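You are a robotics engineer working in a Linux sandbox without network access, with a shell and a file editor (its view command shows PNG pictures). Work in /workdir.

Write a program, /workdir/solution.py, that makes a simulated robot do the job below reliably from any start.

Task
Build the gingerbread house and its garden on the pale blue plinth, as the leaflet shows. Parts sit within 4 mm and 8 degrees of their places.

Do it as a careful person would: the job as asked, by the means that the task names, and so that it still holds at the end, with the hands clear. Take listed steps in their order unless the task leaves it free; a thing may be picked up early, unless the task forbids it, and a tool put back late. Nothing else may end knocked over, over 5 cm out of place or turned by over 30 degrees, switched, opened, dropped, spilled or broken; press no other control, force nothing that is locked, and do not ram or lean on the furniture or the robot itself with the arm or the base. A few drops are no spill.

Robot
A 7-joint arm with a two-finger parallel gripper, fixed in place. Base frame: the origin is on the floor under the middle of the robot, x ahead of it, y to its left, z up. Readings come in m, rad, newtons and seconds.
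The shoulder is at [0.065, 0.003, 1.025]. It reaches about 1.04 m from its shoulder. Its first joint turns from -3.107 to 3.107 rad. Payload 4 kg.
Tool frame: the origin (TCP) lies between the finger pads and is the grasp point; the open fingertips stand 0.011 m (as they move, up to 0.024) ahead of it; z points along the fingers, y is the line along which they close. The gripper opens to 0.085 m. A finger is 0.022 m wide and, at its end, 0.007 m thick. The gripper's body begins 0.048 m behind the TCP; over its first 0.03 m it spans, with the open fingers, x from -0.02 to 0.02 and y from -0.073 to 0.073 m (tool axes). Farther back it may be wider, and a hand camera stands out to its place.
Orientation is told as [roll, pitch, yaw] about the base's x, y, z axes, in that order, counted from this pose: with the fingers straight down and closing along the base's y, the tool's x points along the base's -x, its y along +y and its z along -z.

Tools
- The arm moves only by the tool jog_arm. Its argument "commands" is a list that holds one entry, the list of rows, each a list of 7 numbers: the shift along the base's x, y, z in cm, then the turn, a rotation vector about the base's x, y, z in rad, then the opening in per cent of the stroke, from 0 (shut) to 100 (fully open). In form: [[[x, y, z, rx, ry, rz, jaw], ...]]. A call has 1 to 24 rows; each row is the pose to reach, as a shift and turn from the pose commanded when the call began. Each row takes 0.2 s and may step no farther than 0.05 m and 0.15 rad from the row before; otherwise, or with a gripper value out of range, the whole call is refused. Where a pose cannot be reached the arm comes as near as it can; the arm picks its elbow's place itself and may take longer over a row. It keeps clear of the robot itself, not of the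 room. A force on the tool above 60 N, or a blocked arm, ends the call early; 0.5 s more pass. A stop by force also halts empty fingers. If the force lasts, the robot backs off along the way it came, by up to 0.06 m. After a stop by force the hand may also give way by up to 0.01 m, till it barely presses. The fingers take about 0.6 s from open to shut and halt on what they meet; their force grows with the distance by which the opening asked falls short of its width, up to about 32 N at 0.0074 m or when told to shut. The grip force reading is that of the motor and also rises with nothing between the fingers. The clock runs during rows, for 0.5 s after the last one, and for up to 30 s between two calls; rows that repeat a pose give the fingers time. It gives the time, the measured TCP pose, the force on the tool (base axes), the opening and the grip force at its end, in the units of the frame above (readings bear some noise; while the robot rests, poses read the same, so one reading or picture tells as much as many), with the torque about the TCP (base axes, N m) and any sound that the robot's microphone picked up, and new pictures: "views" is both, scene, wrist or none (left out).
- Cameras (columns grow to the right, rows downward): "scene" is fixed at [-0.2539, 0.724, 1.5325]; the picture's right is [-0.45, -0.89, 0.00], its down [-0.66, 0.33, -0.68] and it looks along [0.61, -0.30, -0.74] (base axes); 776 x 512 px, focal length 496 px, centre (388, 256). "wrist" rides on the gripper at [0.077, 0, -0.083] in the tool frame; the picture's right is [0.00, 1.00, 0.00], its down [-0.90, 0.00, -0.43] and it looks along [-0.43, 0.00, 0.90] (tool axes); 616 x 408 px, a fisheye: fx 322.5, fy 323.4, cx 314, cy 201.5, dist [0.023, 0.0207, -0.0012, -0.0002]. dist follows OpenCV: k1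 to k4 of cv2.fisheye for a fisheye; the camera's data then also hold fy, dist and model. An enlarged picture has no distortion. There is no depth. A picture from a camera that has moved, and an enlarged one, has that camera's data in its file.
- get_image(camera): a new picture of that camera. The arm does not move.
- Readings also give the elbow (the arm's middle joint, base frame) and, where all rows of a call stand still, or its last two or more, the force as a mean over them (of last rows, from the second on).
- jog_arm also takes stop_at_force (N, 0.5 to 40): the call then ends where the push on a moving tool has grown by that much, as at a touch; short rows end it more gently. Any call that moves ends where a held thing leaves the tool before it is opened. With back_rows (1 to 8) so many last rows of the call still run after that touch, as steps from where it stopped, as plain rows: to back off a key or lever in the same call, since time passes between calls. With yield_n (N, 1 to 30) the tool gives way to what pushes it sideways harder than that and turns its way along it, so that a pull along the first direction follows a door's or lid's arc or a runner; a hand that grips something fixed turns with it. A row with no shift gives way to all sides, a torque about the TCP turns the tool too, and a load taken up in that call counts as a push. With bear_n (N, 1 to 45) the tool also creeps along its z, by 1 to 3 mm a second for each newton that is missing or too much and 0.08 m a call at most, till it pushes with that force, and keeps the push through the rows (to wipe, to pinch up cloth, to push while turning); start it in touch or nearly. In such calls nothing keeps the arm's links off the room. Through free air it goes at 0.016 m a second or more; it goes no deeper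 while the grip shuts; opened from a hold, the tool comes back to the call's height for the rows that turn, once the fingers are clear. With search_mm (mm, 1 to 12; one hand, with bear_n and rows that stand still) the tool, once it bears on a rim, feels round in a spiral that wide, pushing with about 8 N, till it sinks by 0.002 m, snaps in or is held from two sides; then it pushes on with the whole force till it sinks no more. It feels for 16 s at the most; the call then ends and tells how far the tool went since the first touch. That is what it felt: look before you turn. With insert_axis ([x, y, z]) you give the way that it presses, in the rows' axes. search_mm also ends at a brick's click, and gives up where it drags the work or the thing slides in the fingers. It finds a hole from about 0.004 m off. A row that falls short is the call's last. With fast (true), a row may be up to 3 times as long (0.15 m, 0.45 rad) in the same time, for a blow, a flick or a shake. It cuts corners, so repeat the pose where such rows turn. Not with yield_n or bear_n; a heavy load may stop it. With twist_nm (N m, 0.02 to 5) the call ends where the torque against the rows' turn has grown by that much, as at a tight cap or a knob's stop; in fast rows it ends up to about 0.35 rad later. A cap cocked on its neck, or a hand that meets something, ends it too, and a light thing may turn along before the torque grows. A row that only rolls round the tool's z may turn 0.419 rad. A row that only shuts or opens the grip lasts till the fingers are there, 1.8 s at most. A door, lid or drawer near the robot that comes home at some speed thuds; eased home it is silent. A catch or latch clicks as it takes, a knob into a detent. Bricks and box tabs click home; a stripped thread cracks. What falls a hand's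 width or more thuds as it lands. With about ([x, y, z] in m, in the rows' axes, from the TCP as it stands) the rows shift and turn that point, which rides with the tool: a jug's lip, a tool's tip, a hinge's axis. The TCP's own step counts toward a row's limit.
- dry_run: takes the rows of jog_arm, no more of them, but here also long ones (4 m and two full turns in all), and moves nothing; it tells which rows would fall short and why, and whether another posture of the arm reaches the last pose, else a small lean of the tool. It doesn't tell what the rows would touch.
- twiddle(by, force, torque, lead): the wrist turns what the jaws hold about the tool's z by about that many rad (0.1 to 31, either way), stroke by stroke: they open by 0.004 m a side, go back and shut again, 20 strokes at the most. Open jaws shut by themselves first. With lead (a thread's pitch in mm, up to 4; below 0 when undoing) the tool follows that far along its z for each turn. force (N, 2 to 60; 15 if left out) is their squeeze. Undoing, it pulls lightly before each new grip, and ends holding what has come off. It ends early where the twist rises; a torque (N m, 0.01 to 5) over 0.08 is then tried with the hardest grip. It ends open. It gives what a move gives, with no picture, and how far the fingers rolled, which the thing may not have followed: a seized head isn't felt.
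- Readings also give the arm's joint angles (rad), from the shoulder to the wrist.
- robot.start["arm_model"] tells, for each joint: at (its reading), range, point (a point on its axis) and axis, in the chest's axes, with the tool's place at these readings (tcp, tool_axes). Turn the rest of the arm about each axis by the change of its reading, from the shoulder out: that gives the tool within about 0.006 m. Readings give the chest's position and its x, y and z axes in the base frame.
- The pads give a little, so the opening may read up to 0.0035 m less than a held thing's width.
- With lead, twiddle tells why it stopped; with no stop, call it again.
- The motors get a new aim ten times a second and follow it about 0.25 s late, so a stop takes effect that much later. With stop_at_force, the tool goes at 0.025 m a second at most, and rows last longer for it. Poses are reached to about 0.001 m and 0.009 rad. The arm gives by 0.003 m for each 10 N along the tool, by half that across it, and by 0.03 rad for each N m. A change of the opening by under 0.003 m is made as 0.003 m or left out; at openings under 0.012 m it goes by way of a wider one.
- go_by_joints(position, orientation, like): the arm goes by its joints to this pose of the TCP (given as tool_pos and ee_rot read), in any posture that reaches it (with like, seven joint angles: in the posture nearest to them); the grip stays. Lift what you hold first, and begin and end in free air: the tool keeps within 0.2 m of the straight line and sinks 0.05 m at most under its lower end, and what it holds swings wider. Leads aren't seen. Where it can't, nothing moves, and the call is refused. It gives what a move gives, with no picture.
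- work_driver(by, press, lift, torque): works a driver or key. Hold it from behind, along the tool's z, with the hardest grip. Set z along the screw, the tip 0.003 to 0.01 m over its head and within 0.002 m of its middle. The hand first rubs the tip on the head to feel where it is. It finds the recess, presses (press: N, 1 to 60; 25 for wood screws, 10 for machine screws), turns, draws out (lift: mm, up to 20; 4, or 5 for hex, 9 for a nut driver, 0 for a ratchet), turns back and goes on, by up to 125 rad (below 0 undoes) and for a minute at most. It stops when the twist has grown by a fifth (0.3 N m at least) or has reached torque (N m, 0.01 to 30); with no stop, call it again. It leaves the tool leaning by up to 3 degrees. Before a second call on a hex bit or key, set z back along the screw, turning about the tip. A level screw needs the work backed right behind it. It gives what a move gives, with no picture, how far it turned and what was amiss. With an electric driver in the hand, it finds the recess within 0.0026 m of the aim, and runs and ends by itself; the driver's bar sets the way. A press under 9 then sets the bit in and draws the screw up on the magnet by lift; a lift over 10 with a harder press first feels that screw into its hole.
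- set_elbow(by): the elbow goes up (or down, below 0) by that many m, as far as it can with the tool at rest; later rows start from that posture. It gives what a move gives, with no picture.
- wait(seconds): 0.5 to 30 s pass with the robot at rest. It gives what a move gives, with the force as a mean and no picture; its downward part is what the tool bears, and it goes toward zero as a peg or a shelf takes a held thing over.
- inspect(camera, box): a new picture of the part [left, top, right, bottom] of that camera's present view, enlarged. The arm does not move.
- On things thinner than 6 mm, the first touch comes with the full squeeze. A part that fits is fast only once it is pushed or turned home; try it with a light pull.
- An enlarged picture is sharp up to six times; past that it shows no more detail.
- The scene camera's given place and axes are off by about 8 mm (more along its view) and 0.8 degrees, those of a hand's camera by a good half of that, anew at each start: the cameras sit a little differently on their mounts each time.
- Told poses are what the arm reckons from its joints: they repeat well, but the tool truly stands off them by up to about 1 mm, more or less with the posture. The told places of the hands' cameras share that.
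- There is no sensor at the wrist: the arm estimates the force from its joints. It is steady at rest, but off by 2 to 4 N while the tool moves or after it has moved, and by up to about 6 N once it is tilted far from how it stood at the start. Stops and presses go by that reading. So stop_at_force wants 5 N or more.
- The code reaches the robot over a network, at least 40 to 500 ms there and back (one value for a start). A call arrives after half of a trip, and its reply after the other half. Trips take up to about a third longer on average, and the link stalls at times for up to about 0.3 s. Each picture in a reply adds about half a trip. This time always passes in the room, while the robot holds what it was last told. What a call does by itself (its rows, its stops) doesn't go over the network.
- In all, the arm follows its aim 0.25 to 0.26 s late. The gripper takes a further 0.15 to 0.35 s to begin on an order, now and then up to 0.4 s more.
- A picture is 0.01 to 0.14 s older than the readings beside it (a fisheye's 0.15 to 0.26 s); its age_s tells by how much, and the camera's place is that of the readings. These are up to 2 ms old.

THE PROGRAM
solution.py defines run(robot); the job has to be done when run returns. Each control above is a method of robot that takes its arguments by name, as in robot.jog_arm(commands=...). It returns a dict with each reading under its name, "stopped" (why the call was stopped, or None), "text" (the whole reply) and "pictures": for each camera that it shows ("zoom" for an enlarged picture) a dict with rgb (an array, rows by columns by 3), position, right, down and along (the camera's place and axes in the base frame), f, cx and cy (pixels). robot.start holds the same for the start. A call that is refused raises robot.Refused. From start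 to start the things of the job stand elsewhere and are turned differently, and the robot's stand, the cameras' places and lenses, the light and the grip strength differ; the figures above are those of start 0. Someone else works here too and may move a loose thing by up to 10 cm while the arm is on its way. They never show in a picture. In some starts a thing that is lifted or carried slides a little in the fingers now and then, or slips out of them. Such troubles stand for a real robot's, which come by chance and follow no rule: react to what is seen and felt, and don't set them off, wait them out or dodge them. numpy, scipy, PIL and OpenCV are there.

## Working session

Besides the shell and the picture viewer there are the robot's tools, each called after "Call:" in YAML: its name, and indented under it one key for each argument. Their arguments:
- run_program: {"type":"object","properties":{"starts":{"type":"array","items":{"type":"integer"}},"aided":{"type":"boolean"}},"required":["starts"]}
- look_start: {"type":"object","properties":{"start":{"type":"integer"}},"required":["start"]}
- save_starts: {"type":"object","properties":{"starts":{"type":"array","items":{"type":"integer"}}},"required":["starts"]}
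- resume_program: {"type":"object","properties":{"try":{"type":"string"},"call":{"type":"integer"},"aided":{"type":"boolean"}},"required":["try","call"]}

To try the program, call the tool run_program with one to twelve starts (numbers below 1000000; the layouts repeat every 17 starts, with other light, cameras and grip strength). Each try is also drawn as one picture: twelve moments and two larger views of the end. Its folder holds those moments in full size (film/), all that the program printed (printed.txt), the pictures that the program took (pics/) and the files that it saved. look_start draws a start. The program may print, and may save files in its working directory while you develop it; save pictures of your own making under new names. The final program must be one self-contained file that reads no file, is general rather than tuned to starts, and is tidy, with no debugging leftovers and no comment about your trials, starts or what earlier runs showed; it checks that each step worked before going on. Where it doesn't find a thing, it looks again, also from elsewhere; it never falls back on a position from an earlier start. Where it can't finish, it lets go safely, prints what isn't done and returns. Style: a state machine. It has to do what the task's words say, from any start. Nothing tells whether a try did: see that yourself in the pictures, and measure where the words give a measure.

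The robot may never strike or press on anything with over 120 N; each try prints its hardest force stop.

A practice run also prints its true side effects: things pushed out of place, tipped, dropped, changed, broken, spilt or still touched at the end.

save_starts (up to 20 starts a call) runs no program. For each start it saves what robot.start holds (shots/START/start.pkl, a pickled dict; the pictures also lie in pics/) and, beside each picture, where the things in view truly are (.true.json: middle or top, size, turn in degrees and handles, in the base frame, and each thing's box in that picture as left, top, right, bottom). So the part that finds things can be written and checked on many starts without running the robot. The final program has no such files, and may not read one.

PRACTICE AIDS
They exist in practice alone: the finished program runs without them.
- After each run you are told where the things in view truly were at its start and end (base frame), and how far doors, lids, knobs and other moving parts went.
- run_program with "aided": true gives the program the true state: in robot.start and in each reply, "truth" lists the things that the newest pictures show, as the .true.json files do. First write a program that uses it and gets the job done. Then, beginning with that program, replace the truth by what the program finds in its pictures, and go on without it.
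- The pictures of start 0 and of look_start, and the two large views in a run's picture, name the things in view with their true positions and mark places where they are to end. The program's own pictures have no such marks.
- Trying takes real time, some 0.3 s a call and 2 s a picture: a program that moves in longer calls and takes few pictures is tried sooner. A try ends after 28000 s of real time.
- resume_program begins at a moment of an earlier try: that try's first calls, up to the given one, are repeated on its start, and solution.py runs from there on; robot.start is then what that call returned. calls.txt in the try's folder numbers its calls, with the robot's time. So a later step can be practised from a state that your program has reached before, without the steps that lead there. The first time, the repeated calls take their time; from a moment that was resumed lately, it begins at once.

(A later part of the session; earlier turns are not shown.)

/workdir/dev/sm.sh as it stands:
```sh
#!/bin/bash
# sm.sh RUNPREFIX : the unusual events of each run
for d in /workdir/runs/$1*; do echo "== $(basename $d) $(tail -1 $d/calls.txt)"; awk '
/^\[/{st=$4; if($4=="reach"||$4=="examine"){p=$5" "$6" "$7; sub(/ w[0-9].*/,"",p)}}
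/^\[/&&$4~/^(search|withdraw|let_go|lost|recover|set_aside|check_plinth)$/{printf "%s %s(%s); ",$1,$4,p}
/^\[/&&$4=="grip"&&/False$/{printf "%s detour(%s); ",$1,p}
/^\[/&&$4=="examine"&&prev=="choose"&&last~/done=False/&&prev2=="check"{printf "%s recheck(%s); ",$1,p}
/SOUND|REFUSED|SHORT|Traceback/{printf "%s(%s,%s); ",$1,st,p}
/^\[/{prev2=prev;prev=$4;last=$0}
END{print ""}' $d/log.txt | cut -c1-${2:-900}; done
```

Call:
run_program:
  starts: [66,75,76,77,78,79,80,81,82,83,84,85]

```text
start 66: the program ran to its end; ended at 1419 s after 1044 calls; force stops 0; side effects: none; picture: runs/030_start66/film.png
truly, at the start (base frame, m): candy stick middle [0.028, 0.523, 0.76], turned -45.0 degrees; window gable middle [0.279, 0.569, 0.781], turned -45.0 degrees; side wall middle [0.191, 0.658, 0.762], turned -45.0 degrees; side wall middle [0.159, 0.626, 0.762], turned -45.0 degrees; chocolate chimney middle [0.366, 0.118, 0.745], turned 145.0 degrees; door gable middle [0.247, 0.537, 0.781], turned -45.0 degrees; dark tree half middle [0.12, 0.601, 0.76], turned -45.0 degrees; dark tree half middle [0.18, 0.541, 0.76], turned -45.0 degrees; biscuit door middle [0.24, 0.481, 0.755], turned -45.0 degrees; gingerbread figure middle [0.209, 0.449, 0.763], turned -45.0 degrees; wafer fence middle [0.088, 0.569, 0.749], turned -45.0 degrees; wafer fence middle [0.148, 0.509, 0.749], turned -45.0 degrees; light tree half middle [0.431, 0.106, 0.759], turned -45.0 degrees; roof panel middle [0.543, 0.209, 0.736], turned 138.0 degrees; gumdrop middle [0.107, 0.501, 0.74], turned -131.0 degrees; light tree half middle [0.491, 0.046, 0.759], turned -45.0 degrees
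truly, at the end (base frame, m): candy stick middle [0.294, 0.293, 0.761], turned -150.0 degrees; window gable middle [0.431, 0.388, 0.783], turned -45.0 degrees; side wall middle [0.364, 0.387, 0.763], turned 45.0 degrees; side wall middle [0.429, 0.321, 0.763], turned 45.0 degrees; chocolate chimney middle [0.419, 0.376, 0.851], turned -45.0 degrees; door gable middle [0.364, 0.321, 0.782], turned -45.0 degrees; dark tree half middle [0.328, 0.436, 0.761], turned 135.0 degrees; dark tree half middle [0.478, 0.285, 0.761], turned -45.0 degrees; biscuit door middle [0.36, 0.292, 0.756], turned 45.0 degrees; gingerbread figure middle [0.294, 0.357, 0.764], turned -45.0 degrees; wafer fence middle [0.261, 0.325, 0.75], turned -45.0 degrees; wafer fence middle [0.367, 0.219, 0.75], turned -45.0 degrees; light tree half middle [0.328, 0.436, 0.775], turned 45.0 degrees; roof panel middle [0.372, 0.377, 0.824], turned -45.0 degrees; gumdrop middle [0.396, 0.253, 0.744], turned -153.0 degrees; light tree half middle [0.478, 0.286, 0.775], turned 45.0 degrees
the house and its garden are built

start 75: the program ran to its end; ended at 1347 s after 930 calls; force stops 0; side effects: none; picture: runs/030_start75/film.png
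truly, at the start (base frame, m): candy stick middle [0.028, 0.665, 0.76], turned -45.0 degrees; window gable middle [0.279, 0.711, 0.781], turned -45.0 degrees; side wall middle [0.191, 0.799, 0.762], turned -45.0 degrees; side wall middle [0.159, 0.767, 0.762], turned -45.0 degrees; chocolate chimney middle [0.543, 0.099, 0.745], turned -82.0 degrees; door gable middle [0.248, 0.679, 0.781], turned -45.0 degrees; dark tree half middle [0.12, 0.742, 0.76], turned -45.0 degrees; dark tree half middle [0.18, 0.682, 0.76], turned -45.0 degrees; biscuit door middle [0.241, 0.622, 0.755], turned -45.0 degrees; gingerbread figure middle [0.209, 0.59, 0.763], turned -45.0 degrees; wafer fence middle [0.089, 0.711, 0.749], turned -45.0 degrees; wafer fence middle [0.149, 0.651, 0.749], turned -45.0 degrees; light tree half middle [0.431, 0.247, 0.759], turned -45.0 degrees; roof panel middle [0.691, 0.333, 0.736], turned 156.0 degrees; gumdrop middle [0.014, 0.786, 0.734], turned -112.0 degrees; light tree half middle [0.491, 0.187, 0.759], turned -45.0 degrees
truly, at the end (base frame, m): candy stick middle [0.293, 0.434, 0.761], turned -103.0 degrees; window gable middle [0.429, 0.528, 0.782], turned -45.0 degrees; side wall middle [0.429, 0.462, 0.763], turned -135.0 degrees; chocolate chimney middle [0.419, 0.518, 0.851], turned -45.0 degrees; door gable middle [0.364, 0.462, 0.782], turned -45.0 degrees; dark tree half middle [0.328, 0.577, 0.761], turned 136.0 degrees; dark tree half middle [0.478, 0.427, 0.761], turned -45.0 degrees; biscuit door middle [0.359, 0.433, 0.756], turned -135.0 degrees; gingerbread figure middle [0.293, 0.499, 0.764], turned -44.0 degrees; wafer fence middle [0.261, 0.466, 0.75], turned -44.0 degrees; wafer fence middle [0.367, 0.36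, 0.75], turned -45.0 degrees; light tree half middle [0.328, 0.577, 0.775], turned -135.0 degrees; roof panel middle [0.42, 0.472, 0.824], turned 135.0 degrees; gumdrop middle [0.395, 0.395, 0.744], turned -114.0 degrees; light tree half middle [0.478, 0.428, 0.775], turned 45.0 degrees; roof panel middle [0.372, 0.519, 0.824], turned 135.0 degrees
the house and its garden are built

start 76: the program ran to its end; ended at 1178 s after 841 calls; force stops 0; side effects: none; picture: runs/030_start76/film.png
truly, at the start (base frame, m): candy stick middle [0.028, 0.665, 0.76], turned -45.0 degrees; window gable middle [0.279, 0.711, 0.781], turned -45.0 degrees; side wall middle [0.191, 0.799, 0.762], turned -45.0 degrees; side wall middle [0.159, 0.767, 0.762], turned -45.0 degrees; chocolate chimney middle [0.291, 0.291, 0.739], turned 132.0 degrees; door gable middle [0.248, 0.679, 0.781], turned -45.0 degrees; dark tree half middle [0.12, 0.742, 0.76], turned -45.0 degrees; dark tree half middle [0.18, 0.682, 0.76], turned -45.0 degrees; biscuit door middle [0.241, 0.622, 0.755], turned -45.0 degrees; gingerbread figure middle [0.209, 0.59, 0.763], turned -45.0 degrees; wafer fence middle [0.089, 0.711, 0.749], turned -45.0 degrees; wafer fence middle [0.149, 0.651, 0.749], turned -45.0 degrees; light tree half middle [0.431, 0.247, 0.759], turned -45.0 degrees; roof panel middle [0.68, 0.188, 0.736], turned -178.0 degrees; gumdrop middle [0.0, 0.767, 0.734], turned 60.0 degrees; light tree half middle [0.491, 0.187, 0.759], turned -45.0 degrees
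truly, at the end (base frame, m): candy stick middle [0.293, 0.435, 0.761], turned -90.0 degrees; window gable middle [0.429, 0.528, 0.782], turned -45.0 degrees; side wall middle [0.363, 0.528, 0.763], turned -135.0 degrees; side wall middle [0.429, 0.462, 0.763], turned -135.0 degrees; chocolate chimney middle [0.419, 0.517, 0.851], turned 135.0 degrees; door gable middle [0.364, 0.462, 0.782], turned -45.0 degrees; dark tree half middle [0.328, 0.577, 0.761], turned 135.0 degrees; dark tree half middle [0.478, 0.427, 0.761], turned -45.0 degrees; biscuit door middle [0.359, 0.433, 0.756], turned -133.0 degrees; gingerbread figure middle [0.293, 0.499, 0.764], turned -45.0 degrees; wafer fence middle [0.261, 0.466, 0.75], turned -45.0 degrees; wafer fence middle [0.367, 0.36, 0.75], turned 135.0 degrees; light tree half middle [0.328, 0.577, 0.775], turned 45.0 degrees; roof panel middle [0.42, 0.471, 0.824], turned -45.0 degrees; gumdrop middle [0.394, 0.395, 0.744], turned 73.0 degrees; light tree half middle [0.478, 0.427, 0.775], turned 45.0 degrees
the house and its garden are built

start 77: the program ran to its end; ended at 1270 s after 852 calls; force stops 0; side effects: none; picture: runs/030_start77/film.png
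truly, at the start (base frame, m): candy stick middle [0.064, 0.488, 0.76], turned -45.0 degrees; window gable middle [0.315, 0.534, 0.781], turned -45.0 degrees; side wall middle [0.226, 0.622, 0.762], turned -45.0 degrees; side wall middle [0.195, 0.59, 0.762], turned -45.0 degrees; chocolate chimney middle [0.749, 0.147, 0.742], turned -97.0 degrees; door gable middle [0.283, 0.502, 0.781], turned -45.0 degrees; dark tree half middle [0.156, 0.566, 0.76], turned -45.0 degrees; dark tree half middle [0.216, 0.506, 0.76], turned -45.0 degrees; biscuit door middle [0.276, 0.445, 0.755], turned -45.0 degrees; gingerbread figure middle [0.244, 0.414, 0.763], turned -45.0 degrees; wafer fence middle [0.124, 0.534, 0.749], turned -45.0 degrees; wafer fence middle [0.184, 0.474, 0.749], turned -45.0 degrees; light tree half middle [0.467, 0.071, 0.759], turned -45.0 degrees; roof panel middle [0.658, 0.192, 0.736], turned -50.0 degrees; gumdrop middle [0.279, 0.639, 0.734], turned -15.0 degrees; light tree half middle [0.527, 0.01, 0.759], turned -45.0 degrees
truly, at the end (base frame, m): candy stick middle [0.328, 0.258, 0.761], turned 120.0 degrees; window gable middle [0.464, 0.351, 0.782], turned -45.0 degrees; side wall middle [0.399, 0.351, 0.763], turned 45.0 degrees; side wall middle [0.464, 0.286, 0.763], turned 45.0 degrees; chocolate chimney middle [0.454, 0.341, 0.851], turned -45.0 degrees; door gable middle [0.399, 0.286, 0.782], turned -45.0 degrees; dark tree half middle [0.363, 0.4, 0.761], turned 135.0 degrees; dark tree half middle [0.514, 0.25, 0.761], turned -45.0 degrees; biscuit door middle [0.395, 0.256, 0.756], turned -135.0 degrees; gingerbread figure middle [0.329, 0.322, 0.764], turned -45.0 degrees; wafer fence middle [0.296, 0.289, 0.75],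 turned -46.0 degrees; wafer fence middle [0.402, 0.184, 0.75], turned -45.0 degrees; light tree half middle [0.364, 0.4, 0.775], turned 46.0 degrees; roof panel middle [0.408, 0.342, 0.824], turned 135.0 degrees; gumdrop middle [0.43, 0.218, 0.744], turned 13.0 degrees; light tree half middle [0.513, 0.25, 0.775], turned -134.0 degrees
the house and its garden are built

start 78: the program ran to its end; ended at 1235 s after 891 calls; force stops 0; side effects: none; picture: runs/030_start78/film.png
truly, at the start (base frame, m): candy stick middle [0.064, 0.559, 0.76], turned -45.0 degrees; window gable middle [0.315, 0.605, 0.781], turned -45.0 degrees; side wall middle [0.226, 0.693, 0.762], turned -45.0 degrees; side wall middle [0.195, 0.661, 0.762], turned -45.0 degrees; chocolate chimney middle [0.711, 0.112, 0.745], turned -48.0 degrees; door gable middle [0.283, 0.573, 0.781], turned -45.0 degrees; dark tree half middle [0.156, 0.636, 0.76], turned -45.0 degrees; dark tree half middle [0.216, 0.576, 0.76], turned -45.0 degrees; biscuit door middle [0.276, 0.516, 0.755], turned -45.0 degrees; gingerbread figure middle [0.244, 0.484, 0.763], turned -45.0 degrees; wafer fence middle [0.124, 0.605, 0.749], turned -45.0 degrees; wafer fence middle [0.184, 0.544, 0.749], turned -45.0 degrees; light tree half middle [0.467, 0.141, 0.759], turned -45.0 degrees; roof panel middle [0.346, 0.179, 0.735], turned 45.0 degrees; gumdrop middle [0.004, 0.553, 0.74], turned -11.0 degrees; light tree half middle [0.527, 0.081, 0.759], turned -45.0 degrees
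truly, at the end (base frame, m): candy stick middle [0.328, 0.328, 0.761], turned -2.0 degrees; window gable middle [0.464, 0.422, 0.782], turned -45.0 degrees; side wall middle [0.398, 0.422, 0.763], turned -135.0 degrees; side wall middle [0.464, 0.356, 0.763], turned 45.0 degrees; chocolate chimney middle [0.454, 0.411, 0.851], turned 135.0 degrees; door gable middle [0.399, 0.356, 0.782], turned -45.0 degrees; dark tree half middle [0.364, 0.471, 0.761], turned 135.0 degrees; dark tree half middle [0.514, 0.321, 0.761], turned -45.0 degrees; biscuit door middle [0.395, 0.327, 0.756], turned 45.0 degrees; gingerbread figure middle [0.329, 0.393, 0.764], turned -45.0 degrees; wafer fence middle [0.297, 0.36, 0.75], turned -45.0 degrees; wafer fence middle [0.402, 0.254, 0.75], turned 135.0 degrees; light tree half middle [0.363, 0.471, 0.775], turned 45.0 degrees; roof panel middle [0.408, 0.413, 0.824], turned 135.0 degrees; gumdrop middle [0.43, 0.289, 0.744], turned 103.0 degrees; light tree half middle [0.513, 0.321, 0.775], turned 45.0 degrees
the house and its garden are built

start 79: the program ran to its end; ended at 1335 s after 848 calls; force stops 0; side effects: none; picture: runs/030_start79/film.png
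truly, at the start (base frame, m): candy stick middle [0.099, 0.523, 0.76], turned -45.0 degrees; window gable middle [0.35, 0.569, 0.781], turned -45.0 degrees; side wall middle [0.262, 0.658, 0.762], turned -45.0 degrees; side wall middle [0.23, 0.626, 0.762], turned -45.0 degrees; chocolate chimney middle [0.738, 0.052, 0.745], turned 53.0 degrees; door gable middle [0.318, 0.537, 0.781], turned -45.0 degrees; dark tree half middle [0.191, 0.601, 0.76], turned -45.0 degrees; dark tree half middle [0.251, 0.541, 0.76], turned -45.0 degrees; biscuit door middle [0.311, 0.481, 0.755], turned -45.0 degrees; gingerbread figure middle [0.279, 0.449, 0.763], turned -45.0 degrees; wafer fence middle [0.159, 0.569, 0.749], turned -45.0 degrees; wafer fence middle [0.219, 0.509, 0.749], turned -45.0 degrees; light tree half middle [0.502, 0.106, 0.759], turned -45.0 degrees; roof panel middle [0.619, 0.191, 0.736], turned -62.0 degrees; gumdrop middle [0.079, 0.676, 0.734], turned 139.0 degrees; light tree half middle [0.562, 0.046, 0.759], turned -45.0 degrees
truly, at the end (base frame, m): candy stick middle [0.363, 0.293, 0.761], turned -135.0 degrees; window gable middle [0.499, 0.386, 0.782], turned -45.0 degrees; side wall middle [0.433, 0.386, 0.763], turned -135.0 degrees; side wall middle [0.499, 0.321, 0.763], turned -135.0 degrees; chocolate chimney middle [0.489, 0.376, 0.851], turned -45.0 degrees; door gable middle [0.434, 0.321, 0.782], turned -45.0 degrees; dark tree half middle [0.399, 0.435, 0.761], turned -45.0 degrees; dark tree half middle [0.549, 0.286, 0.761], turned 135.0 degrees; biscuit door middle [0.43, 0.291, 0.756], turned 45.0 degrees; gingerbread figure middle [0.364, 0.357, 0.764], turned -45.0 degrees; wafer fence middle [0.331, 0.325, 0.75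], turned 135.0 degrees; wafer fence middle [0.437, 0.219, 0.75], turned 135.0 degrees; light tree half middle [0.399, 0.435, 0.775], turned -134.0 degrees; roof panel middle [0.443, 0.378, 0.824], turned -45.0 degrees; gumdrop middle [0.465, 0.254, 0.744], turned 154.0 degrees; light tree half middle [0.549, 0.285, 0.775], turned -134.0 degrees
the house and its garden are built

start 80: the program ran to its end; ended at 1181 s after 857 calls; force stops 0; side effects: none; picture: runs/030_start80/film.png
truly, at the start (base frame, m): candy stick middle [0.39, 0.5, 0.76], turned -90.0 degrees; window gable middle [0.6, 0.355, 0.781], turned -90.0 degrees; side wall middle [0.6, 0.48, 0.762], turned -90.0 degrees; side wall middle [0.555, 0.48, 0.762], turned -90.0 degrees; chocolate chimney middle [0.351, -0.233, 0.745], turned -90.0 degrees; door gable middle [0.555, 0.355, 0.781], turned -90.0 degrees; dark tree half middle [0.51, 0.49, 0.76], turned -90.0 degrees; dark tree half middle [0.51, 0.405, 0.76], turned -90.0 degrees; biscuit door middle [0.51, 0.32, 0.755], turned -90.0 degrees; gingerbread figure middle [0.465, 0.32, 0.763], turned -90.0 degrees; wafer fence middle [0.465, 0.49, 0.749], turned -90.0 degrees; wafer fence middle [0.465, 0.405, 0.749], turned -90.0 degrees; light tree half middle [0.38, -0.08, 0.759], turned -90.0 degrees; roof panel middle [0.605, -0.122, 0.736], turned -50.0 degrees; gumdrop middle [0.32, 0.455, 0.734], turned -80.0 degrees; light tree half middle [0.38, -0.165, 0.759], turned -90.0 degrees
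truly, at the end (base frame, m): candy stick middle [0.414, 0.15, 0.761], turned 105.0 degrees; window gable middle [0.576, 0.12, 0.782], turned -90.0 degrees; side wall middle [0.53, 0.167, 0.763], turned 0.0 degrees; side wall middle [0.53, 0.073, 0.763], turned -180.0 degrees; chocolate chimney middle [0.562, 0.12, 0.851], turned 90.0 degrees; door gable middle [0.484, 0.12, 0.782], turned -90.0 degrees; dark tree half middle [0.54, 0.226, 0.761], turned -90.0 degrees; dark tree half middle [0.54, 0.014, 0.761], turned 90.0 degrees; biscuit door middle [0.46, 0.102, 0.756], turned 0.0 degrees; gingerbread figure middle [0.46, 0.195, 0.764], turned -90.0 degrees; wafer fence middle [0.414, 0.195, 0.75], turned -90.0 degrees; wafer fence middle [0.414, 0.045, 0.75], turned -90.0 degrees; light tree half middle [0.54, 0.226, 0.775], turned -180.0 degrees; roof panel middle [0.531, 0.154, 0.824], turned -90.0 degrees; gumdrop middle [0.458, 0.05, 0.744], turned -36.0 degrees; light tree half middle [0.54, 0.014, 0.775], turned 0.0 degrees
the house and its garden are built

start 81: the program ran to its end; ended at 1558 s after 968 calls; force stops 0; side effects: none; picture: runs/030_start81/film.png
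truly, at the start (base frame, m): candy stick middle [0.064, 0.629, 0.76], turned -45.0 degrees; window gable middle [0.315, 0.675, 0.781], turned -45.0 degrees; side wall middle [0.226, 0.764, 0.762], turned -45.0 degrees; side wall middle [0.195, 0.732, 0.762], turned -45.0 degrees; chocolate chimney middle [0.473, 0.109, 0.739], turned 117.0 degrees; door gable middle [0.283, 0.643, 0.781], turned -45.0 degrees; dark tree half middle [0.156, 0.707, 0.76], turned -45.0 degrees; dark tree half middle [0.216, 0.647, 0.76], turned -45.0 degrees; biscuit door middle [0.276, 0.587, 0.755], turned -45.0 degrees; gingerbread figure middle [0.244, 0.555, 0.763], turned -45.0 degrees; wafer fence middle [0.124, 0.675, 0.749], turned -45.0 degrees; wafer fence middle [0.184, 0.615, 0.749], turned -45.0 degrees; light tree half middle [0.467, 0.212, 0.759], turned -45.0 degrees; roof panel middle [0.652, 0.342, 0.736], turned 80.0 degrees; gumdrop middle [0.097, 0.53, 0.74], turned -35.0 degrees; light tree half middle [0.527, 0.152, 0.759], turned -45.0 degrees
truly, at the end (base frame, m): candy stick middle [0.328, 0.399, 0.761], turned -105.0 degrees; window gable middle [0.464, 0.492, 0.782], turned -45.0 degrees; side wall middle [0.399, 0.492, 0.763], turned -135.0 degrees; side wall middle [0.465, 0.427, 0.763], turned -135.0 degrees; chocolate chimney middle [0.454, 0.482, 0.851], turned 135.0 degrees; door gable middle [0.399, 0.427, 0.782], turned -45.0 degrees; dark tree half middle [0.364, 0.542, 0.761], turned 135.0 degrees; dark tree half middle [0.514, 0.392, 0.761], turned -45.0 degrees; biscuit door middle [0.395, 0.397, 0.756], turned -135.0 degrees; gingerbread figure middle [0.329, 0.463, 0.764], turned -46.0 degrees; wafer fence middle [0.296, 0.431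, 0.75], turned -46.0 degrees; wafer fence middle [0.403, 0.324, 0.75], turned -45.0 degrees; light tree half middle [0.364, 0.542, 0.775], turned -135.0 degrees; roof panel middle [0.408, 0.484, 0.824], turned 135.0 degrees; gumdrop middle [0.43, 0.359, 0.744], turned -24.0 degrees; light tree half middle [0.514, 0.392, 0.775], turned 45.0 degrees
the house and its garden are built

start 82: the program ran to its end; ended at 1608 s after 1016 calls; force stops 0; side effects: ginger ridge broken; picture: runs/030_start82/film.png
truly, at the start (base frame, m): candy stick middle [0.39, 0.5, 0.76], turned -90.0 degrees; window gable middle [0.6, 0.355, 0.781], turned -90.0 degrees; side wall middle [0.6, 0.48, 0.762], turned -90.0 degrees; side wall middle [0.555, 0.48, 0.762], turned -90.0 degrees; chocolate chimney middle [0.416, -0.1, 0.745], turned -85.0 degrees; door gable middle [0.555, 0.355, 0.781], turned -90.0 degrees; dark tree half middle [0.51, 0.49, 0.76], turned -90.0 degrees; dark tree half middle [0.51, 0.405, 0.76], turned -90.0 degrees; biscuit door middle [0.51, 0.32, 0.755], turned -90.0 degrees; gingerbread figure middle [0.465, 0.32, 0.763], turned -90.0 degrees; wafer fence middle [0.465, 0.49, 0.749], turned -90.0 degrees; wafer fence middle [0.465, 0.405, 0.749], turned -90.0 degrees; light tree half middle [0.38, -0.08, 0.759], turned -90.0 degrees; roof panel middle [0.55, -0.09, 0.736], turned -90.0 degrees; gumdrop middle [0.639, 0.545, 0.734], turned 82.0 degrees; light tree half middle [0.38, -0.165, 0.759], turned -90.0 degrees
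truly, at the end (base frame, m): candy stick middle [0.414, 0.15, 0.761], turned 90.0 degrees; window gable middle [0.576, 0.12, 0.782], turned -90.0 degrees; side wall middle [0.53, 0.167, 0.763], turned 180.0 degrees; side wall middle [0.53, 0.073, 0.763], turned 180.0 degrees; chocolate chimney middle [0.562, 0.12, 0.851], turned 90.0 degrees; door gable middle [0.484, 0.12, 0.782], turned -90.0 degrees; dark tree half middle [0.54, 0.226, 0.761], turned 91.0 degrees; dark tree half middle [0.54, 0.014, 0.761], turned -90.0 degrees; biscuit door middle [0.46, 0.102, 0.756], turned 180.0 degrees; gingerbread figure middle [0.46, 0.195, 0.764], turned -90.0 degrees; wafer fence middle [0.414, 0.195, 0.75], turned 90.0 degrees; wafer fence middle [0.414, 0.045, 0.75], turned -90.0 degrees; light tree half middle [0.54, 0.226, 0.775], turned 1.0 degrees; roof panel middle [0.531, 0.154, 0.824], turned -90.0 degrees; gumdrop middle [0.458, 0.05, 0.744], turned 115.0 degrees; light tree half middle [0.54, 0.014, 0.775], turned 0.0 degrees
the house and its garden are built

start 83: the program ran to its end; ended at 2193 s after 1327 calls; force stops 0; side effects: none; picture: runs/030_start83/film.png
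truly, at the start (base frame, m): candy stick middle [0.028, 0.523, 0.76], turned -45.0 degrees; window gable middle [0.279, 0.569, 0.781], turned -45.0 degrees; side wall middle [0.191, 0.658, 0.762], turned -45.0 degrees; side wall middle [0.159, 0.626, 0.762], turned -45.0 degrees; chocolate chimney middle [0.366, 0.118, 0.745], turned 145.0 degrees; door gable middle [0.248, 0.537, 0.781], turned -45.0 degrees; dark tree half middle [0.12, 0.601, 0.76], turned -45.0 degrees; dark tree half middle [0.18, 0.541, 0.76], turned -45.0 degrees; biscuit door middle [0.241, 0.481, 0.755], turned -45.0 degrees; gingerbread figure middle [0.209, 0.449, 0.763], turned -45.0 degrees; wafer fence middle [0.089, 0.569, 0.749], turned -45.0 degrees; wafer fence middle [0.149, 0.509, 0.749], turned -45.0 degrees; light tree half middle [0.431, 0.106, 0.759], turned -45.0 degrees; roof panel middle [0.543, 0.209, 0.736], turned 138.0 degrees; gumdrop middle [0.108, 0.501, 0.74], turned -131.0 degrees; light tree half middle [0.491, 0.046, 0.759], turned -45.0 degrees
truly, at the end (base frame, m): candy stick middle [0.293, 0.293, 0.761], turned -45.0 degrees; window gable middle [0.43, 0.387, 0.783], turned -45.0 degrees; side wall middle [0.363, 0.386, 0.763], turned 45.0 degrees; side wall middle [0.429, 0.321, 0.763], turned 45.0 degrees; chocolate chimney middle [0.419, 0.376, 0.851], turned -45.0 degrees; door gable middle [0.363, 0.321, 0.782], turned -45.0 degrees; dark tree half middle [0.328, 0.436, 0.761], turned 135.0 degrees; dark tree half middle [0.478, 0.286, 0.761], turned -45.0 degrees; biscuit door middle [0.359, 0.291, 0.756], turned 45.0 degrees; gingerbread figure middle [0.294, 0.357, 0.764], turned -45.0 degrees; wafer fence middle [0.261, 0.324, 0.75],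 turned 135.0 degrees; wafer fence middle [0.367, 0.219, 0.75], turned 135.0 degrees; light tree half middle [0.328, 0.436, 0.775], turned 45.0 degrees; roof panel middle [0.374, 0.38, 0.824], turned -45.0 degrees; gumdrop middle [0.394, 0.253, 0.744], turned -160.0 degrees; light tree half middle [0.478, 0.286, 0.775], turned 45.0 degrees
stopped: stopped in row 4: the force on the tool changed by as much as was asked; the commanded pose now lies on the row's line, as far along as the tool got
the house and its garden are built

start 84: the program ran to its end; ended at 1367 s after 863 calls; force stops 0; side effects: none; picture: runs/030_start84/film.png
truly, at the start (base frame, m): candy stick middle [-0.007, 0.629, 0.76], turned -45.0 degrees; window gable middle [0.244, 0.675, 0.781], turned -45.0 degrees; side wall middle [0.156, 0.764, 0.762], turned -45.0 degrees; side wall middle [0.124, 0.732, 0.762], turned -45.0 degrees; chocolate chimney middle [0.327, 0.209, 0.742], turned 75.0 degrees; door gable middle [0.212, 0.643, 0.781], turned -45.0 degrees; dark tree half middle [0.085, 0.707, 0.76], turned -45.0 degrees; dark tree half middle [0.145, 0.647, 0.76], turned -45.0 degrees; biscuit door middle [0.205, 0.587, 0.755], turned -45.0 degrees; gingerbread figure middle [0.173, 0.555, 0.763], turned -45.0 degrees; wafer fence middle [0.053, 0.675, 0.749], turned -45.0 degrees; wafer fence middle [0.113, 0.615, 0.749], turned -45.0 degrees; light tree half middle [0.396, 0.212, 0.759], turned -45.0 degrees; roof panel middle [0.541, 0.282, 0.736], turned 73.0 degrees; gumdrop middle [0.033, 0.524, 0.74], turned 138.0 degrees; light tree half middle [0.456, 0.152, 0.759], turned -45.0 degrees
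truly, at the end (base frame, m): candy stick middle [0.258, 0.399, 0.761], turned -75.0 degrees; window gable middle [0.393, 0.492, 0.782], turned -45.0 degrees; side wall middle [0.328, 0.492, 0.763], turned -135.0 degrees; side wall middle [0.394, 0.427, 0.763], turned -135.0 degrees; chocolate chimney middle [0.383, 0.482, 0.851], turned 135.0 degrees; door gable middle [0.328, 0.427, 0.782], turned -45.0 degrees; dark tree half middle [0.293, 0.542, 0.761], turned 135.0 degrees; dark tree half middle [0.443, 0.392, 0.761], turned -45.0 degrees; biscuit door middle [0.324, 0.397, 0.756], turned 46.0 degrees; gingerbread figure middle [0.259, 0.463, 0.764], turned -45.0 degrees; wafer fence middle [0.226, 0.431, 0.75], turned 135.0 degrees; wafer fence middle [0.332, 0.325, 0.75], turned -45.0 degrees; light tree half middle [0.293, 0.542, 0.775], turned 45.0 degrees; roof panel middle [0.337, 0.483, 0.824], turned -45.0 degrees; gumdrop middle [0.359, 0.359, 0.744], turned -42.0 degrees; light tree half middle [0.442, 0.392, 0.775], turned 45.0 degrees
the house and its garden are built

start 85: the program ran to its end; ended at 1383 s after 912 calls; force stops 0; side effects: none; picture: runs/030_start85/film.png
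truly, at the start (base frame, m): candy stick middle [0.064, 0.629, 0.76], turned -45.0 degrees; window gable middle [0.315, 0.675, 0.781], turned -45.0 degrees; side wall middle [0.226, 0.764, 0.762], turned -45.0 degrees; side wall middle [0.194, 0.732, 0.762], turned -45.0 degrees; chocolate chimney middle [0.649, 0.088, 0.742], turned -57.0 degrees; door gable middle [0.283, 0.643, 0.781], turned -45.0 degrees; dark tree half middle [0.156, 0.707, 0.76], turned -45.0 degrees; dark tree half middle [0.216, 0.647, 0.76], turned -45.0 degrees; biscuit door middle [0.276, 0.587, 0.755], turned -45.0 degrees; gingerbread figure middle [0.244, 0.555, 0.763], turned -45.0 degrees; wafer fence middle [0.124, 0.675, 0.749], turned -45.0 degrees; wafer fence middle [0.184, 0.615, 0.749], turned -45.0 degrees; light tree half middle [0.467, 0.212, 0.759], turned -45.0 degrees; roof panel middle [0.614, 0.356, 0.736], turned 113.0 degrees; gumdrop middle [0.004, 0.57, 0.729], turned -45.0 degrees; light tree half middle [0.527, 0.152, 0.759], turned -45.0 degrees
truly, at the end (base frame, m): candy stick middle [0.328, 0.399, 0.761], turned -135.0 degrees; window gable middle [0.464, 0.492, 0.782], turned -45.0 degrees; side wall middle [0.464, 0.427, 0.763], turned -135.0 degrees; chocolate chimney middle [0.454, 0.482, 0.851], turned -45.0 degrees; door gable middle [0.399, 0.427, 0.782], turned -45.0 degrees; dark tree half middle [0.363, 0.542, 0.761], turned 135.0 degrees; dark tree half middle [0.513, 0.392, 0.761], turned -45.0 degrees; biscuit door middle [0.395, 0.397, 0.756], turned 45.0 degrees; gingerbread figure middle [0.329, 0.463, 0.764], turned -45.0 degrees; wafer fence middle [0.296, 0.43, 0.75], turned 135.0 degrees; wafer fence middle [0.403, 0.324,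 0.75], turned 135.0 degrees; light tree half middle [0.364, 0.542, 0.775], turned -135.0 degrees; roof panel middle [0.408, 0.484, 0.824], turned 135.0 degrees; gumdrop middle [0.43, 0.359, 0.744], turned -168.0 degrees; light tree half middle [0.513, 0.392, 0.775], turned 45.0 degrees; roof panel middle [0.456, 0.436, 0.824], turned 135.0 degrees
the house and its garden are built
```

```bash
cd /workdir; bash dev/sm.sh 030 1000; awk '/reach ridge roll|examine ridge roll/{p=1} /(examine|reach) chimney/{if(p) exit} p' runs/030_start82/log.txt | grep -v "sight_held PLINTH" | sed 's/  */ /g' | cut -c1-150
```

```text
== 030_start66 1044 1419.2 s set_elbow
[70 withdraw(door gable); [91 withdraw(door gable); [348 recheck(ridge roll); SHORT(insert,figure); [639 withdraw(figure); SHORT(insert,figure); [660 withdraw(figure); [681 withdraw(figure); [749 recheck(orange gumdrop); [763 detour(orange gumdrop); 
== 030_start75 930 1346.8 s set_elbow
[166 detour(left wall); 
== 030_start76 841 1178.1 s jog_arm

== 030_start77 852 1270.0 s set_elbow

== 030_start78 891 1235.2 s jog_arm

== 030_start79 848 1334.7 s set_elbow

== 030_start80 857 1180.6 s jog_arm

== 030_start81 968 1558.0 s set_elbow
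SHORT(insert,left fence); 
== 030_start82 1016 1608.1 s jog_arm
[320 let_go(ridge roll); [340 let_go(ridge roll); 
== 030_start83 1327 2193.1 s jog_arm
[276 search(ridge roll); [703 recheck(orange gumdrop); [716 detour(orange gumdrop); [780 withdraw(orange gumdrop); [796 withdraw(orange gumdrop); [968 check_plinth(right fence); [1090 recheck(orange gumdrop); [1105 recover(orange gumdrop); [1120 detour(orange gumdrop); [1224 detour(ridge roll); 
== 030_start84 863 1366.4 s jog_arm

== 030_start85 912 1382.5 s jog_arm
[624 detour(orange gumdrop); 
[304 t487 c97] examine ridge roll w27.2 g0.0 F[-2. 1. -2.] 
 fit77 examine ROLL m0.61 d[ 1.5 -0.3 2.6][ 2.6 -0. -0. ]
[310 t498 c97] reach ridge roll w27.2 g0.0 F[-1. 0. 2.] 
 fit78 sight_part ROLL m0.58 d[-0.8 0.1 0.5][-0. 1.3 -0. ]
[314 t516 c108] grip w27.2 g0.0 F[-1. -1. -1.] plan 2.6 g0.3 pk0.3 z[-0. -0. -1.] x[ 0.4 0.9 -0. ] -> z[ 0. 0. -1.] x[-1. 0. 0.] r2 True
 fit79 sight_part ROLL m0.49 d[-0.1 -0.3 0.1][-0. -0.2 -0. ]
 STOPPED jog_arm stopped in row 3: the held thing left the tool; the commanded pose is [0.5323, -0.2158, 0.7565] [-1.1, -1.2, -0.7] 0.0196 2.1
 ask 10.5 -> 10.4/0.3
 ask 10.5 -> 10.8/1.0
[320 t525 c108] let_go w10.8 g1.0 F[-1. -1. -0.] 
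[322 t529 c108] choose ridge roll w26.0 g0.1 F[-4. 1. -2.] off[ -2.8 336.2 -108.4][ 1.1 0.6 -111.8] done=False
[322 t529 c108] examine ridge roll w26.0 g0.1 F[-4. 1. -2.] 
 fit80 examine ROLL m0.55 d[ 0.4 -2.9 2.8][-7.5 -4.2 -0.9]
 at_rest ridge roll m0.55 [ 36. -337. -8.] up[-0. -0. 1.] x[-0.4 -0.9 -0. ]
 seated ridge roll m0.00 
[330 t541 c109] reach ridge roll w26.0 g0.0 F[-2. 0. -1.] 
 fit81 sight_part ROLL m0.53 d[-0.3 -0.7 -0.5][ 0.1 -0.2 0.4]
[335 t560 c118] grip w26.0 g0.0 F[-3. -2. 1.] plan 2.3 g0.3 pk0.0 z[ 0. 0.1 -1. ] x[-0.4 -0.9 -0.1] -> z[ 0. 0. -1.] x[-1. 0. 0.] r2 True
 fit82 sight_part ROLL m0.37 d[-0.3 -0.1 -0.3][ 0. -0.2 0.1]
[340 t567 c118] let_go w10.8 g0.0 F[-3. -2. 1.] 
[342 t571 c118] choose ridge roll w26.0 g0.0 F[-2. -1. -2.] off[ -5.2 336. -106.8][-1.7 2.5 68. ] done=False
[342 t571 c118] examine ridge roll w26.0 g0.0 F[-2. -1. -2.] 
 fit83 examine ROLL m0.53 d[ 1.2 -0.5 -5.9][-3.6 1. -0.6]
 at_rest ridge roll m0.58 [ 35. -336. -10.] up[-0. -0. 1.] x[-0.4 -0.9 -0. ]
 seated ridge roll m0.00 
[351 t585 c119] reach ridge roll w26.0 g0.1 F[-2. -1. 0.] 
 fit84 sight_part ROLL m0.57 d[-0.5 0.2 -0.5][0. 1.5 0.2]
[357 t610 c130] grip w26.0 g0.0 F[-2. -1. 2.] plan 3.6 g1.4 pk0.2 z[ 0. 0. -1.] x[-0.4 -0.9 -0. ] -> z[ 0. -0. -1.] x[ 1. -0. -0.] r2 True
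 fit85 sight_part ROLL m0.46 d[ 1. -0.1 -0.4][-0. 1.1 0. ]
 STOPPED jog_arm stopped in row 3: the held thing left the tool; the commanded pose is [0.5436, -0.1914, 0.7554] [-2.6, -1.1, 1.6] 0.012 2.8
 ask 10.5 -> 11.2/1.5
[361 t615 c130] lift w11.2 g1.5 F[-3. -1. 2.] 
[362 t618 c130] carry w11.2 g2.0 F[-2. -1. -2.] 
[363 t623 c130] approach w11.2 g1.4 F[-3. -1. -3.] 
 fit87 sight_held ROLL m0.35 d[-0.7 -0.3 2.3][-0.2 0. -0.4]
[369 t629 c131] align w11.2 g1.5 F[-0. -0. 0.] off[-0.4 -0.2 37.2][-0.3 -0.3 -0.5] done=False
 fit89 sight_held ROLL m0.38 d[-0.7 -0.7 1.3][-0.3 0.1 -0.4]
[373 t630 c132] insert w11.2 g1.2 F[-0. -0. 0.] off[-0.3 -0.3 9.5][-0.3 0.3 0.1] done=False
 fit91 sight_held ROLL m0.46 d[-1.2 -0.1 -2.1][-0.1 -0.3 -0.2]
[379 t637 c132] release w11.2 g1.3 F[-3. -2. -1.] off[-0.4 0.8 -2.7][ 0.4 -0.3 0.3] done=False
[381 t643 c133] check w22.0 g0.0 F[ 0. -1. -3.] off[0. 0. 0.][0. 0. 0.] done=False
 fit92 confirm ROLL m0.58 d[-0.5 0.9 -1.9][-1.1 -0.1 0.2]
[384 t644 c133] choose ridge roll w22.0 g0.0 F[ 0. -1. -3.] off[-0.5 0.9 -1.9][-1.1 -0.1 0.2] done=True
```

```bash
cd /workdir/dev; python rl.py 030_start82 77 78 79 80 81 82 83 85 c=4 s=400 raw=1; cat x_roll.py; cd ..; grep -h -A3 "sight_part ROLL" runs/02[3-9]*/log.txt runs/030*/log.txt | grep "ask\|STOPPED" | sed 's/jog_arm stopped in row//; s/the held thing left the tool; the commanded pose is.*\] /LEFT /' | tr -s ' ' | sort | uniq -c | sort -k2 | awk '{printf "%s; ", $0}' | tr -s ' '; grep -l "broken\|dent" runs/*/printed.txt
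```

```text
_parts0=parts_in_order
def parts_in_order():
    P=_parts0()
    for p in P: p.done = p.name not in ('ridge roll',)
    return P
def _g(self):
    a=self.arm; p=self.part; K=inverse(self.kit); say('SWEEP',(placed(K,p.body.middle)/MM).round(1))
    base=a.aim; g=self.bench.ground(p.body.middle)[2]
    tip=placed(base,[0,0,fingertip(14)*MM])[2]
    a.move(shifted(base,(g+2.5*MM-tip)*UP),speed=.02,stop_at_force=8)
    ims=[]
    for ask in (13.4,12.4,11.5,10.5,10.5,10.5,12.4,9.8):
        a.grip(ask); s=f'SWEEP {ask}: {a.width:.1f}/{a.squeeze:.1f}'
        for k in range(3): a.rest(); s+=f' {a.width:.1f}/{a.squeeze:.1f}'
        say(s)
        v=self.cameras.close_up('wrist',placed(a.pose,box(14,16,(10,28))*MM)); ims.append(cv2.resize(v.rgb,(400,400)))
        a.grip(21)
    cv2.imwrite('sweep.png',np.vstack([np.hstack(ims[:4]),np.hstack(ims[4:])])[:,:,::-1])
    a.grip(26); a.move(shifted(a.aim,60*MM*UP))
    self.part.done=True
    return self.finish
Builder.grip=_g
def _pl(self,part):
    def work_out(grasp, least):
        pick=self.pick(part,part.pose,grasp,45-least)
        return pick and Plan(least+pick.cost,grasp,pick,Place(0,part.pose,[],(),None,0),False)
    return cheapest([(g.cost,functools.partial(work_out,g)) for g in part.kind.grasps])
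Planner.plan=_pl
 1 STOPPED 3: LEFT 0.012 2.8; 1 STOPPED 3: LEFT 0.0196 2.1; 1 STOPPED 3: LEFT 0.02 0.1; 1 ask 10.5 -> 10.4/0.3; 1 ask 10.5 -> 10.8/1.0; 1 ask 10.5 -> 10.9/0.6; 1 ask 10.5 -> 10.9/1.4; 2 ask 10.5 -> 10.9/1.5; 1 ask 10.5 -> 11.2/0.4; 1 ask 10.5 -> 11.2/1.5; 1 ask 10.5 -> 11.2/2.0; 1 ask 10.5 -> 11.2/3.1; 1 ask 10.5 -> 11.2/4.0; 1 ask 10.5 -> 11.2/4.5; 1 ask 10.5 -> 11.3/0.5; 1 ask 10.5 -> 11.3/0.8; 2 ask 10.5 -> 11.5/2.3; 1 ask 10.5 -> 11.5/3.2; 1 ask 10.5 -> 11.5/3.6; 1 ask 10.5 -> 11.5/3.7; 2 ask 10.5 -> 11.5/4.0; 1 ask 10.5 -> 11.5/4.2; 1 ask 10.5 -> 11.5/4.3; 1 ask 10.5 -> 11.5/4.4; 2 ask 10.5 -> 11.5/4.5; 1 ask 10.5 -> 11.5/4.6; 2 ask 10.5 -> 11.5/4.7; 1 ask 10.5 -> 11.6/3.5; 1 ask 10.5 -> 11.6/3.6; 1 ask 10.5 -> 11.6/4.1; 1 ask 10.5 -> 11.6/4.2; 1 ask 10.5 -> 11.6/4.3; 2 ask 10.5 -> 11.6/4.7; 1 ask 10.5 -> 11.6/4.8; 1 ask 10.5 -> 11.7/2.3; 1 ask 10.5 -> 11.7/2.8; 1 ask 10.5 -> 11.7/3.7; 1 ask 10.5 -> 11.7/4.0; 1 ask 10.5 -> 11.7/4.7; 1 ask 10.5 -> 11.7/4.8; 1 ask 10.5 -> 11.7/5.0; 1 ask 10.5 -> 11.8/3.3; 1 ask 10.5 -> 11.8/4.2; 1 ask 10.5 -> 11.8/4.3; 1 ask 10.5 -> 11.8/4.7; 1 ask 10.5 -> 11.8/5.0; 1 ask 10.5 -> 11.9/3.0; 1 ask 10.5 -> 11.9/3.2; 1 ask 10.5 -> 11.9/3.3; 1 ask 10.5 -> 11.9/3.8; 1 ask 10.5 -> 11.9/4.1; 1 ask 10.5 -> 11.9/4.2; 1 ask 10.5 -> 12.0/2.6; 1 ask 10.5 -> 12.0/2.7; 3 ask 10.5 -> 12.0/2.8; 1 ask 10.5 -> 12.0/3.0; 3 ask 10.5 -> 12.0/3.2; 2 ask 10.5 -> 12.0/3.4; 1 ask 10.5 -> 12.0/3.5; 1 ask 10.5 -> 12.0/3.9; 1 ask 10.5 -> 12.0/4.4; 1 ask 10.5 -> 12.1/1.6; 1 ask 10.5 -> 12.1/2.8; 1 ask 10.5 -> 12.1/3.3; 2 ask 10.5 -> 12.1/3.6; 1 ask 10.5 -> 12.1/3.9; 1 ask 10.5 -> 12.2/3.2; 1 ask 10.5 -> 12.2/3.3; 1 ask 10.5 -> 12.2/3.4; 1 ask 10.5 -> 9.4/10.1; 1 ask 10.5 -> 9.7/5.6; 1 ask 10.5 -> 9.7/6.5; 
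```

View /workdir/pics/m.png

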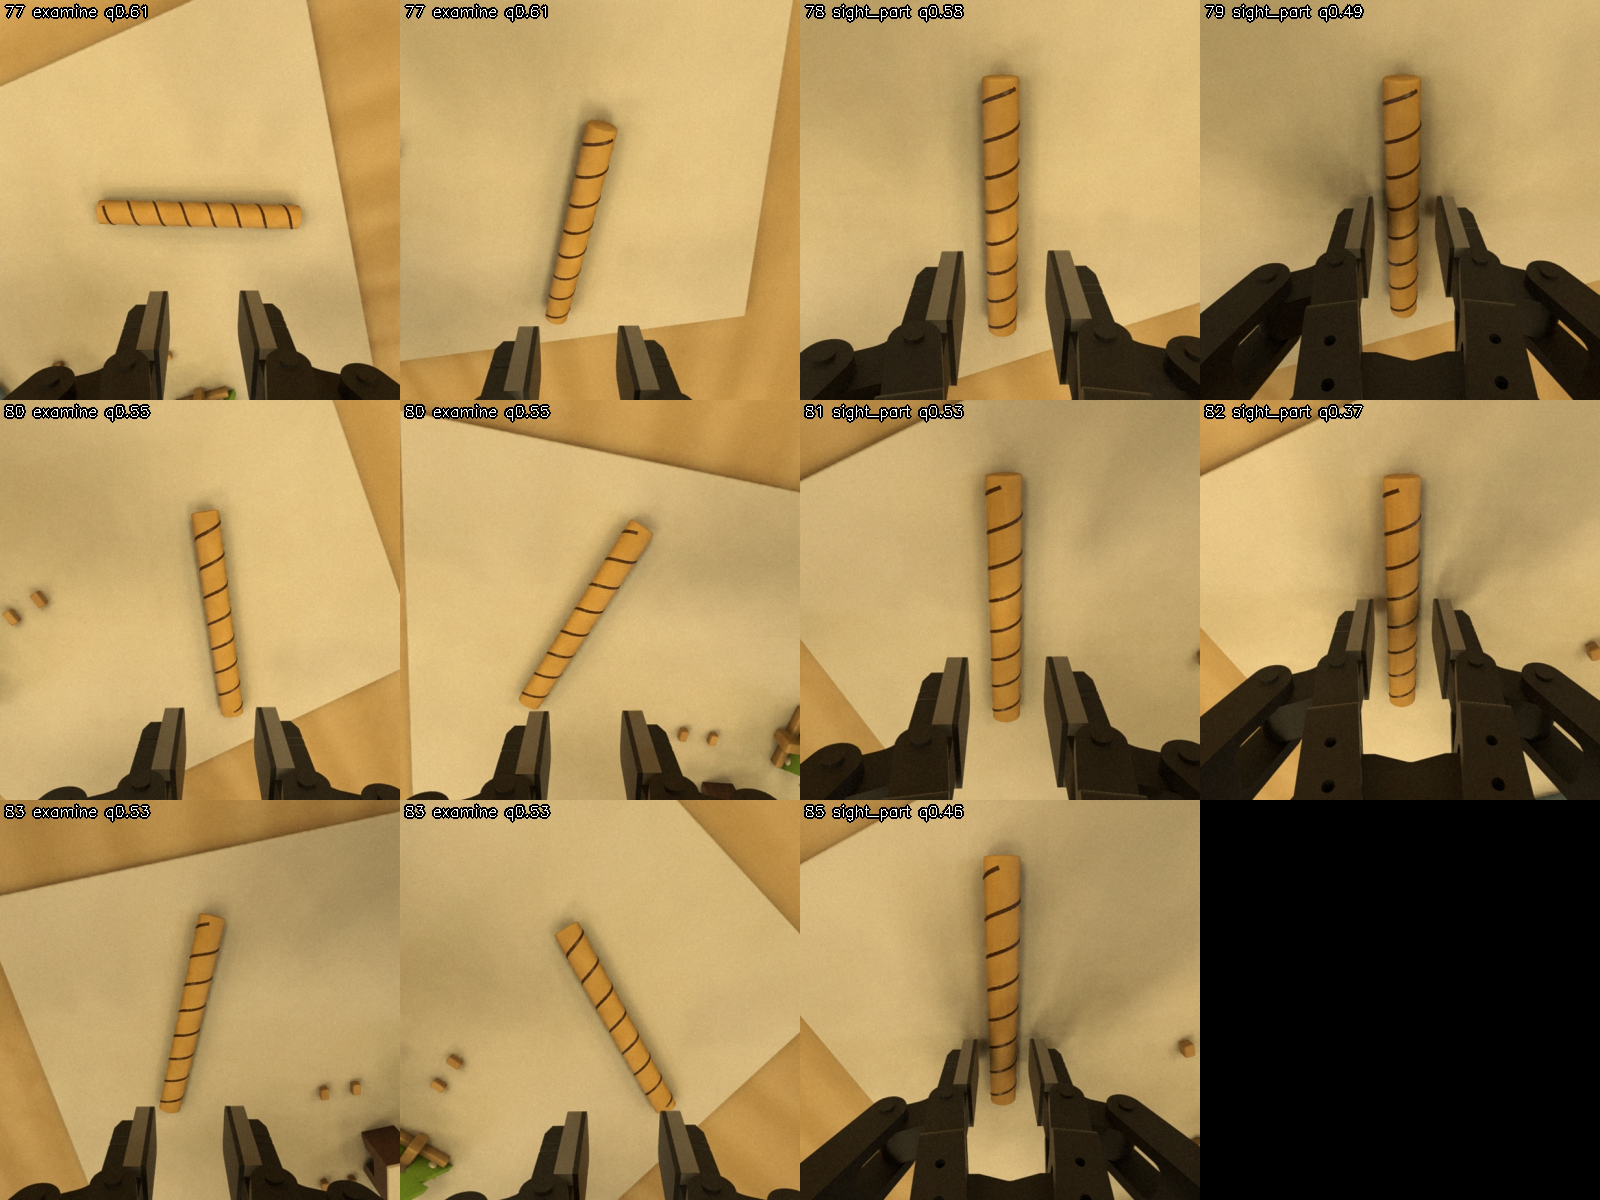

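```bash
cd /workdir; ls runs/030_start82; sed -n 312,322p runs/030_start82/calls.txt; grep -H SWEEP runs/*/log.txt | cut -c1-120 | head -40; for f in runs/02[3-9]*/log.txt runs/030*/log.txt; do awk -v f=$f '/sight_part ROLL/{n=4} n-->0&&/ask|STOPPED/{s=s" | "$0} END{gsub(/jog_arm stopped in row/,"",s); gsub(/the held thing left[^]]*\][^]]*\]/,"LEFT",s); gsub(/  +/," ",s); if (s~/LEFT|\/[01]\.|-> 9/) print f, s}' $f; done
```

```text
calls.txt
film
film.png
log.pkl
log.txt
pics
printed.txt
solution.py
312 512.6 s jog_arm
313 512.9 s inspect
314 516.2 s jog_arm
315 517.1 s jog_arm
316 517.3 s inspect
317 520.0 s jog_arm
318 521.3 s jog_arm
319 523.1 s jog_arm
320 524.6 s jog_arm
321 526.5 s jog_arm
322 528.7 s jog_arm
runs/018_start26/log.txt:SWEEP left roof panel 18
runs/018_start26/log.txt:SWEEP 0.3: 18.0/0.0 18.0/0.1 18.0/0.0
runs/018_start26/log.txt:SWEEP 0.5: 18.0/3.0 18.0/0.5 18.0/0.6
runs/018_start26/log.txt:SWEEP 0.7: 18.0/2.6 18.0/0.9 18.0/0.1
runs/018_start26/log.txt:SWEEP 0.9: 18.0/3.2 18.0/4.0 18.0/1.6
runs/018_start26/log.txt:SWEEP 1.1: 18.0/3.3 18.0/4.1 18.0/4.4
runs/018_start26/log.txt:SWEEP 1.3: 18.0/4.4 18.0/4.2 18.0/4.4
runs/018_start26/log.txt:SWEEP 1.5: 18.0/7.8 18.0/4.5 18.0/4.4
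runs/018_start26/log.txt:SWEEP 1.7: 18.0/5.8 18.0/5.8 18.0/5.7
runs/018_start26/log.txt:SWEEP 2.0: 18.0/11.3 18.0/11.5 18.0/10.8
runs/018_start26/log.txt:SWEEP chimney 22
runs/018_start26/log.txt:SWEEP 0.3: 22.7/1.6 22.7/3.2 22.7/4.2
runs/018_start26/log.txt:SWEEP 0.5: 22.7/4.3 22.7/4.3 22.7/4.2
runs/018_start26/log.txt:SWEEP 0.7: 22.7/4.2 22.7/4.8 22.7/4.1
runs/018_start26/log.txt:SWEEP right candy stick 10
runs/018_start26/log.txt:SWEEP 0.3: 10.0/0.2 10.0/0.0 10.0/0.0
runs/018_start26/log.txt:SWEEP 0.5: 10.0/0.1 10.0/0.1 10.0/0.2
runs/018_start26/log.txt:SWEEP 0.7: 10.0/4.9 10.0/2.5 10.0/1.2
runs/018_start26/log.txt:SWEEP 0.9: 10.0/0.7 10.0/0.2 10.0/0.5
runs/018_start26/log.txt:SWEEP 1.1: 10.0/6.1 10.0/3.2 10.0/1.7
runs/018_start26/log.txt:SWEEP right candy stick 10
runs/018_start26/log.txt:SWEEP 0.3: 9.5/1.5 9.5/1.4 9.5/0.5
runs/018_start26/log.txt:SWEEP 0.5: 9.5/1.6 9.5/1.5 10.0/1.6
runs/018_start26/log.txt:SWEEP 0.7: 10.0/1.7 8.8/1.7 10.0/1.2
runs/018_start26/log.txt:SWEEP 0.9: 10.5/1.2 8.8/1.2 10.0/1.0
runs/018_start26/log.txt:SWEEP 1.1: 8.8/1.6 10.0/1.2 8.5/1.2
runs/018_start26/log.txt:SWEEP 1.3: 8.8/0.9 8.5/0.5 9.2/0.9
runs/018_start26/log.txt:SWEEP 1.5: 8.5/1.1 9.2/1.4 9.2/0.9
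runs/018_start26/log.txt:SWEEP 1.7: 8.8/1.4 8.0/1.7 8.0/1.3
runs/018_start26/log.txt:SWEEP 2.0: 8.5/1.2 7.5/0.9 7.5/1.9
runs/018_start30/log.txt:SWEEP left roof panel 18
runs/018_start30/log.txt:SWEEP 0.3: 17.9/0.1 17.9/0.1 17.9/0.1
runs/018_start30/log.txt:SWEEP 0.5: 17.9/0.1 17.9/0.0 17.9/0.0
runs/018_start30/log.txt:SWEEP 0.7: 17.9/2.3 17.9/0.4 17.9/2.2
runs/018_start30/log.txt:SWEEP 0.9: 17.9/2.9 17.9/2.2 17.9/2.9
runs/018_start30/log.txt:SWEEP 1.1: 17.9/3.1 17.9/2.7 17.9/3.1
runs/018_start30/log.txt:SWEEP 1.3: 17.9/3.1 17.9/2.6 17.9/3.4
runs/018_start30/log.txt:SWEEP 1.5: 17.9/3.6 17.9/3.2 17.9/2.6
runs/018_start30/log.txt:SWEEP 1.7: 17.9/4.1 17.9/3.0 17.9/3.9
runs/018_start30/log.txt:SWEEP 2.0: 17.9/5.3 17.9/6.8 17.9/6.6
runs/024_start46/log.txt  | ask 10.5 -> 11.9/4.1 | ask 10.5 -> 10.9/1.5 | ask 10.5 -> 11.5/2.3
runs/026_start54/log.txt  | ask 10.5 -> 12.1/1.6 | ask 10.5 -> 9.4/10.1 | ask 10.5 -> 10.9/0.6 | ask 10.5 -> 11.3/0.5 | ask 10.5 -> 9.7/5.6 | ask 10.5 -> 11.3/0.8 | ask 10.5 -> 10.9/1.4 | ask 10.5 -> 9.7/6.5 | ask 10.5 -> 11.7/2.3
runs/027_start44/log.txt  | ask 10.5 -> 12.0/3.2 | STOPPED 3: LEFT 0.02 0.1 | ask 10.5 -> 11.2/0.4 | ask 10.5 -> 10.9/1.5 | ask 10.5 -> 11.2/2.0
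runs/030_start82/log.txt  | STOPPED 3: LEFT 0.0196 2.1 | ask 10.5 -> 10.4/0.3 | ask 10.5 -> 10.8/1.0 | STOPPED 3: LEFT 0.012 2.8 | ask 10.5 -> 11.2/1.5
```

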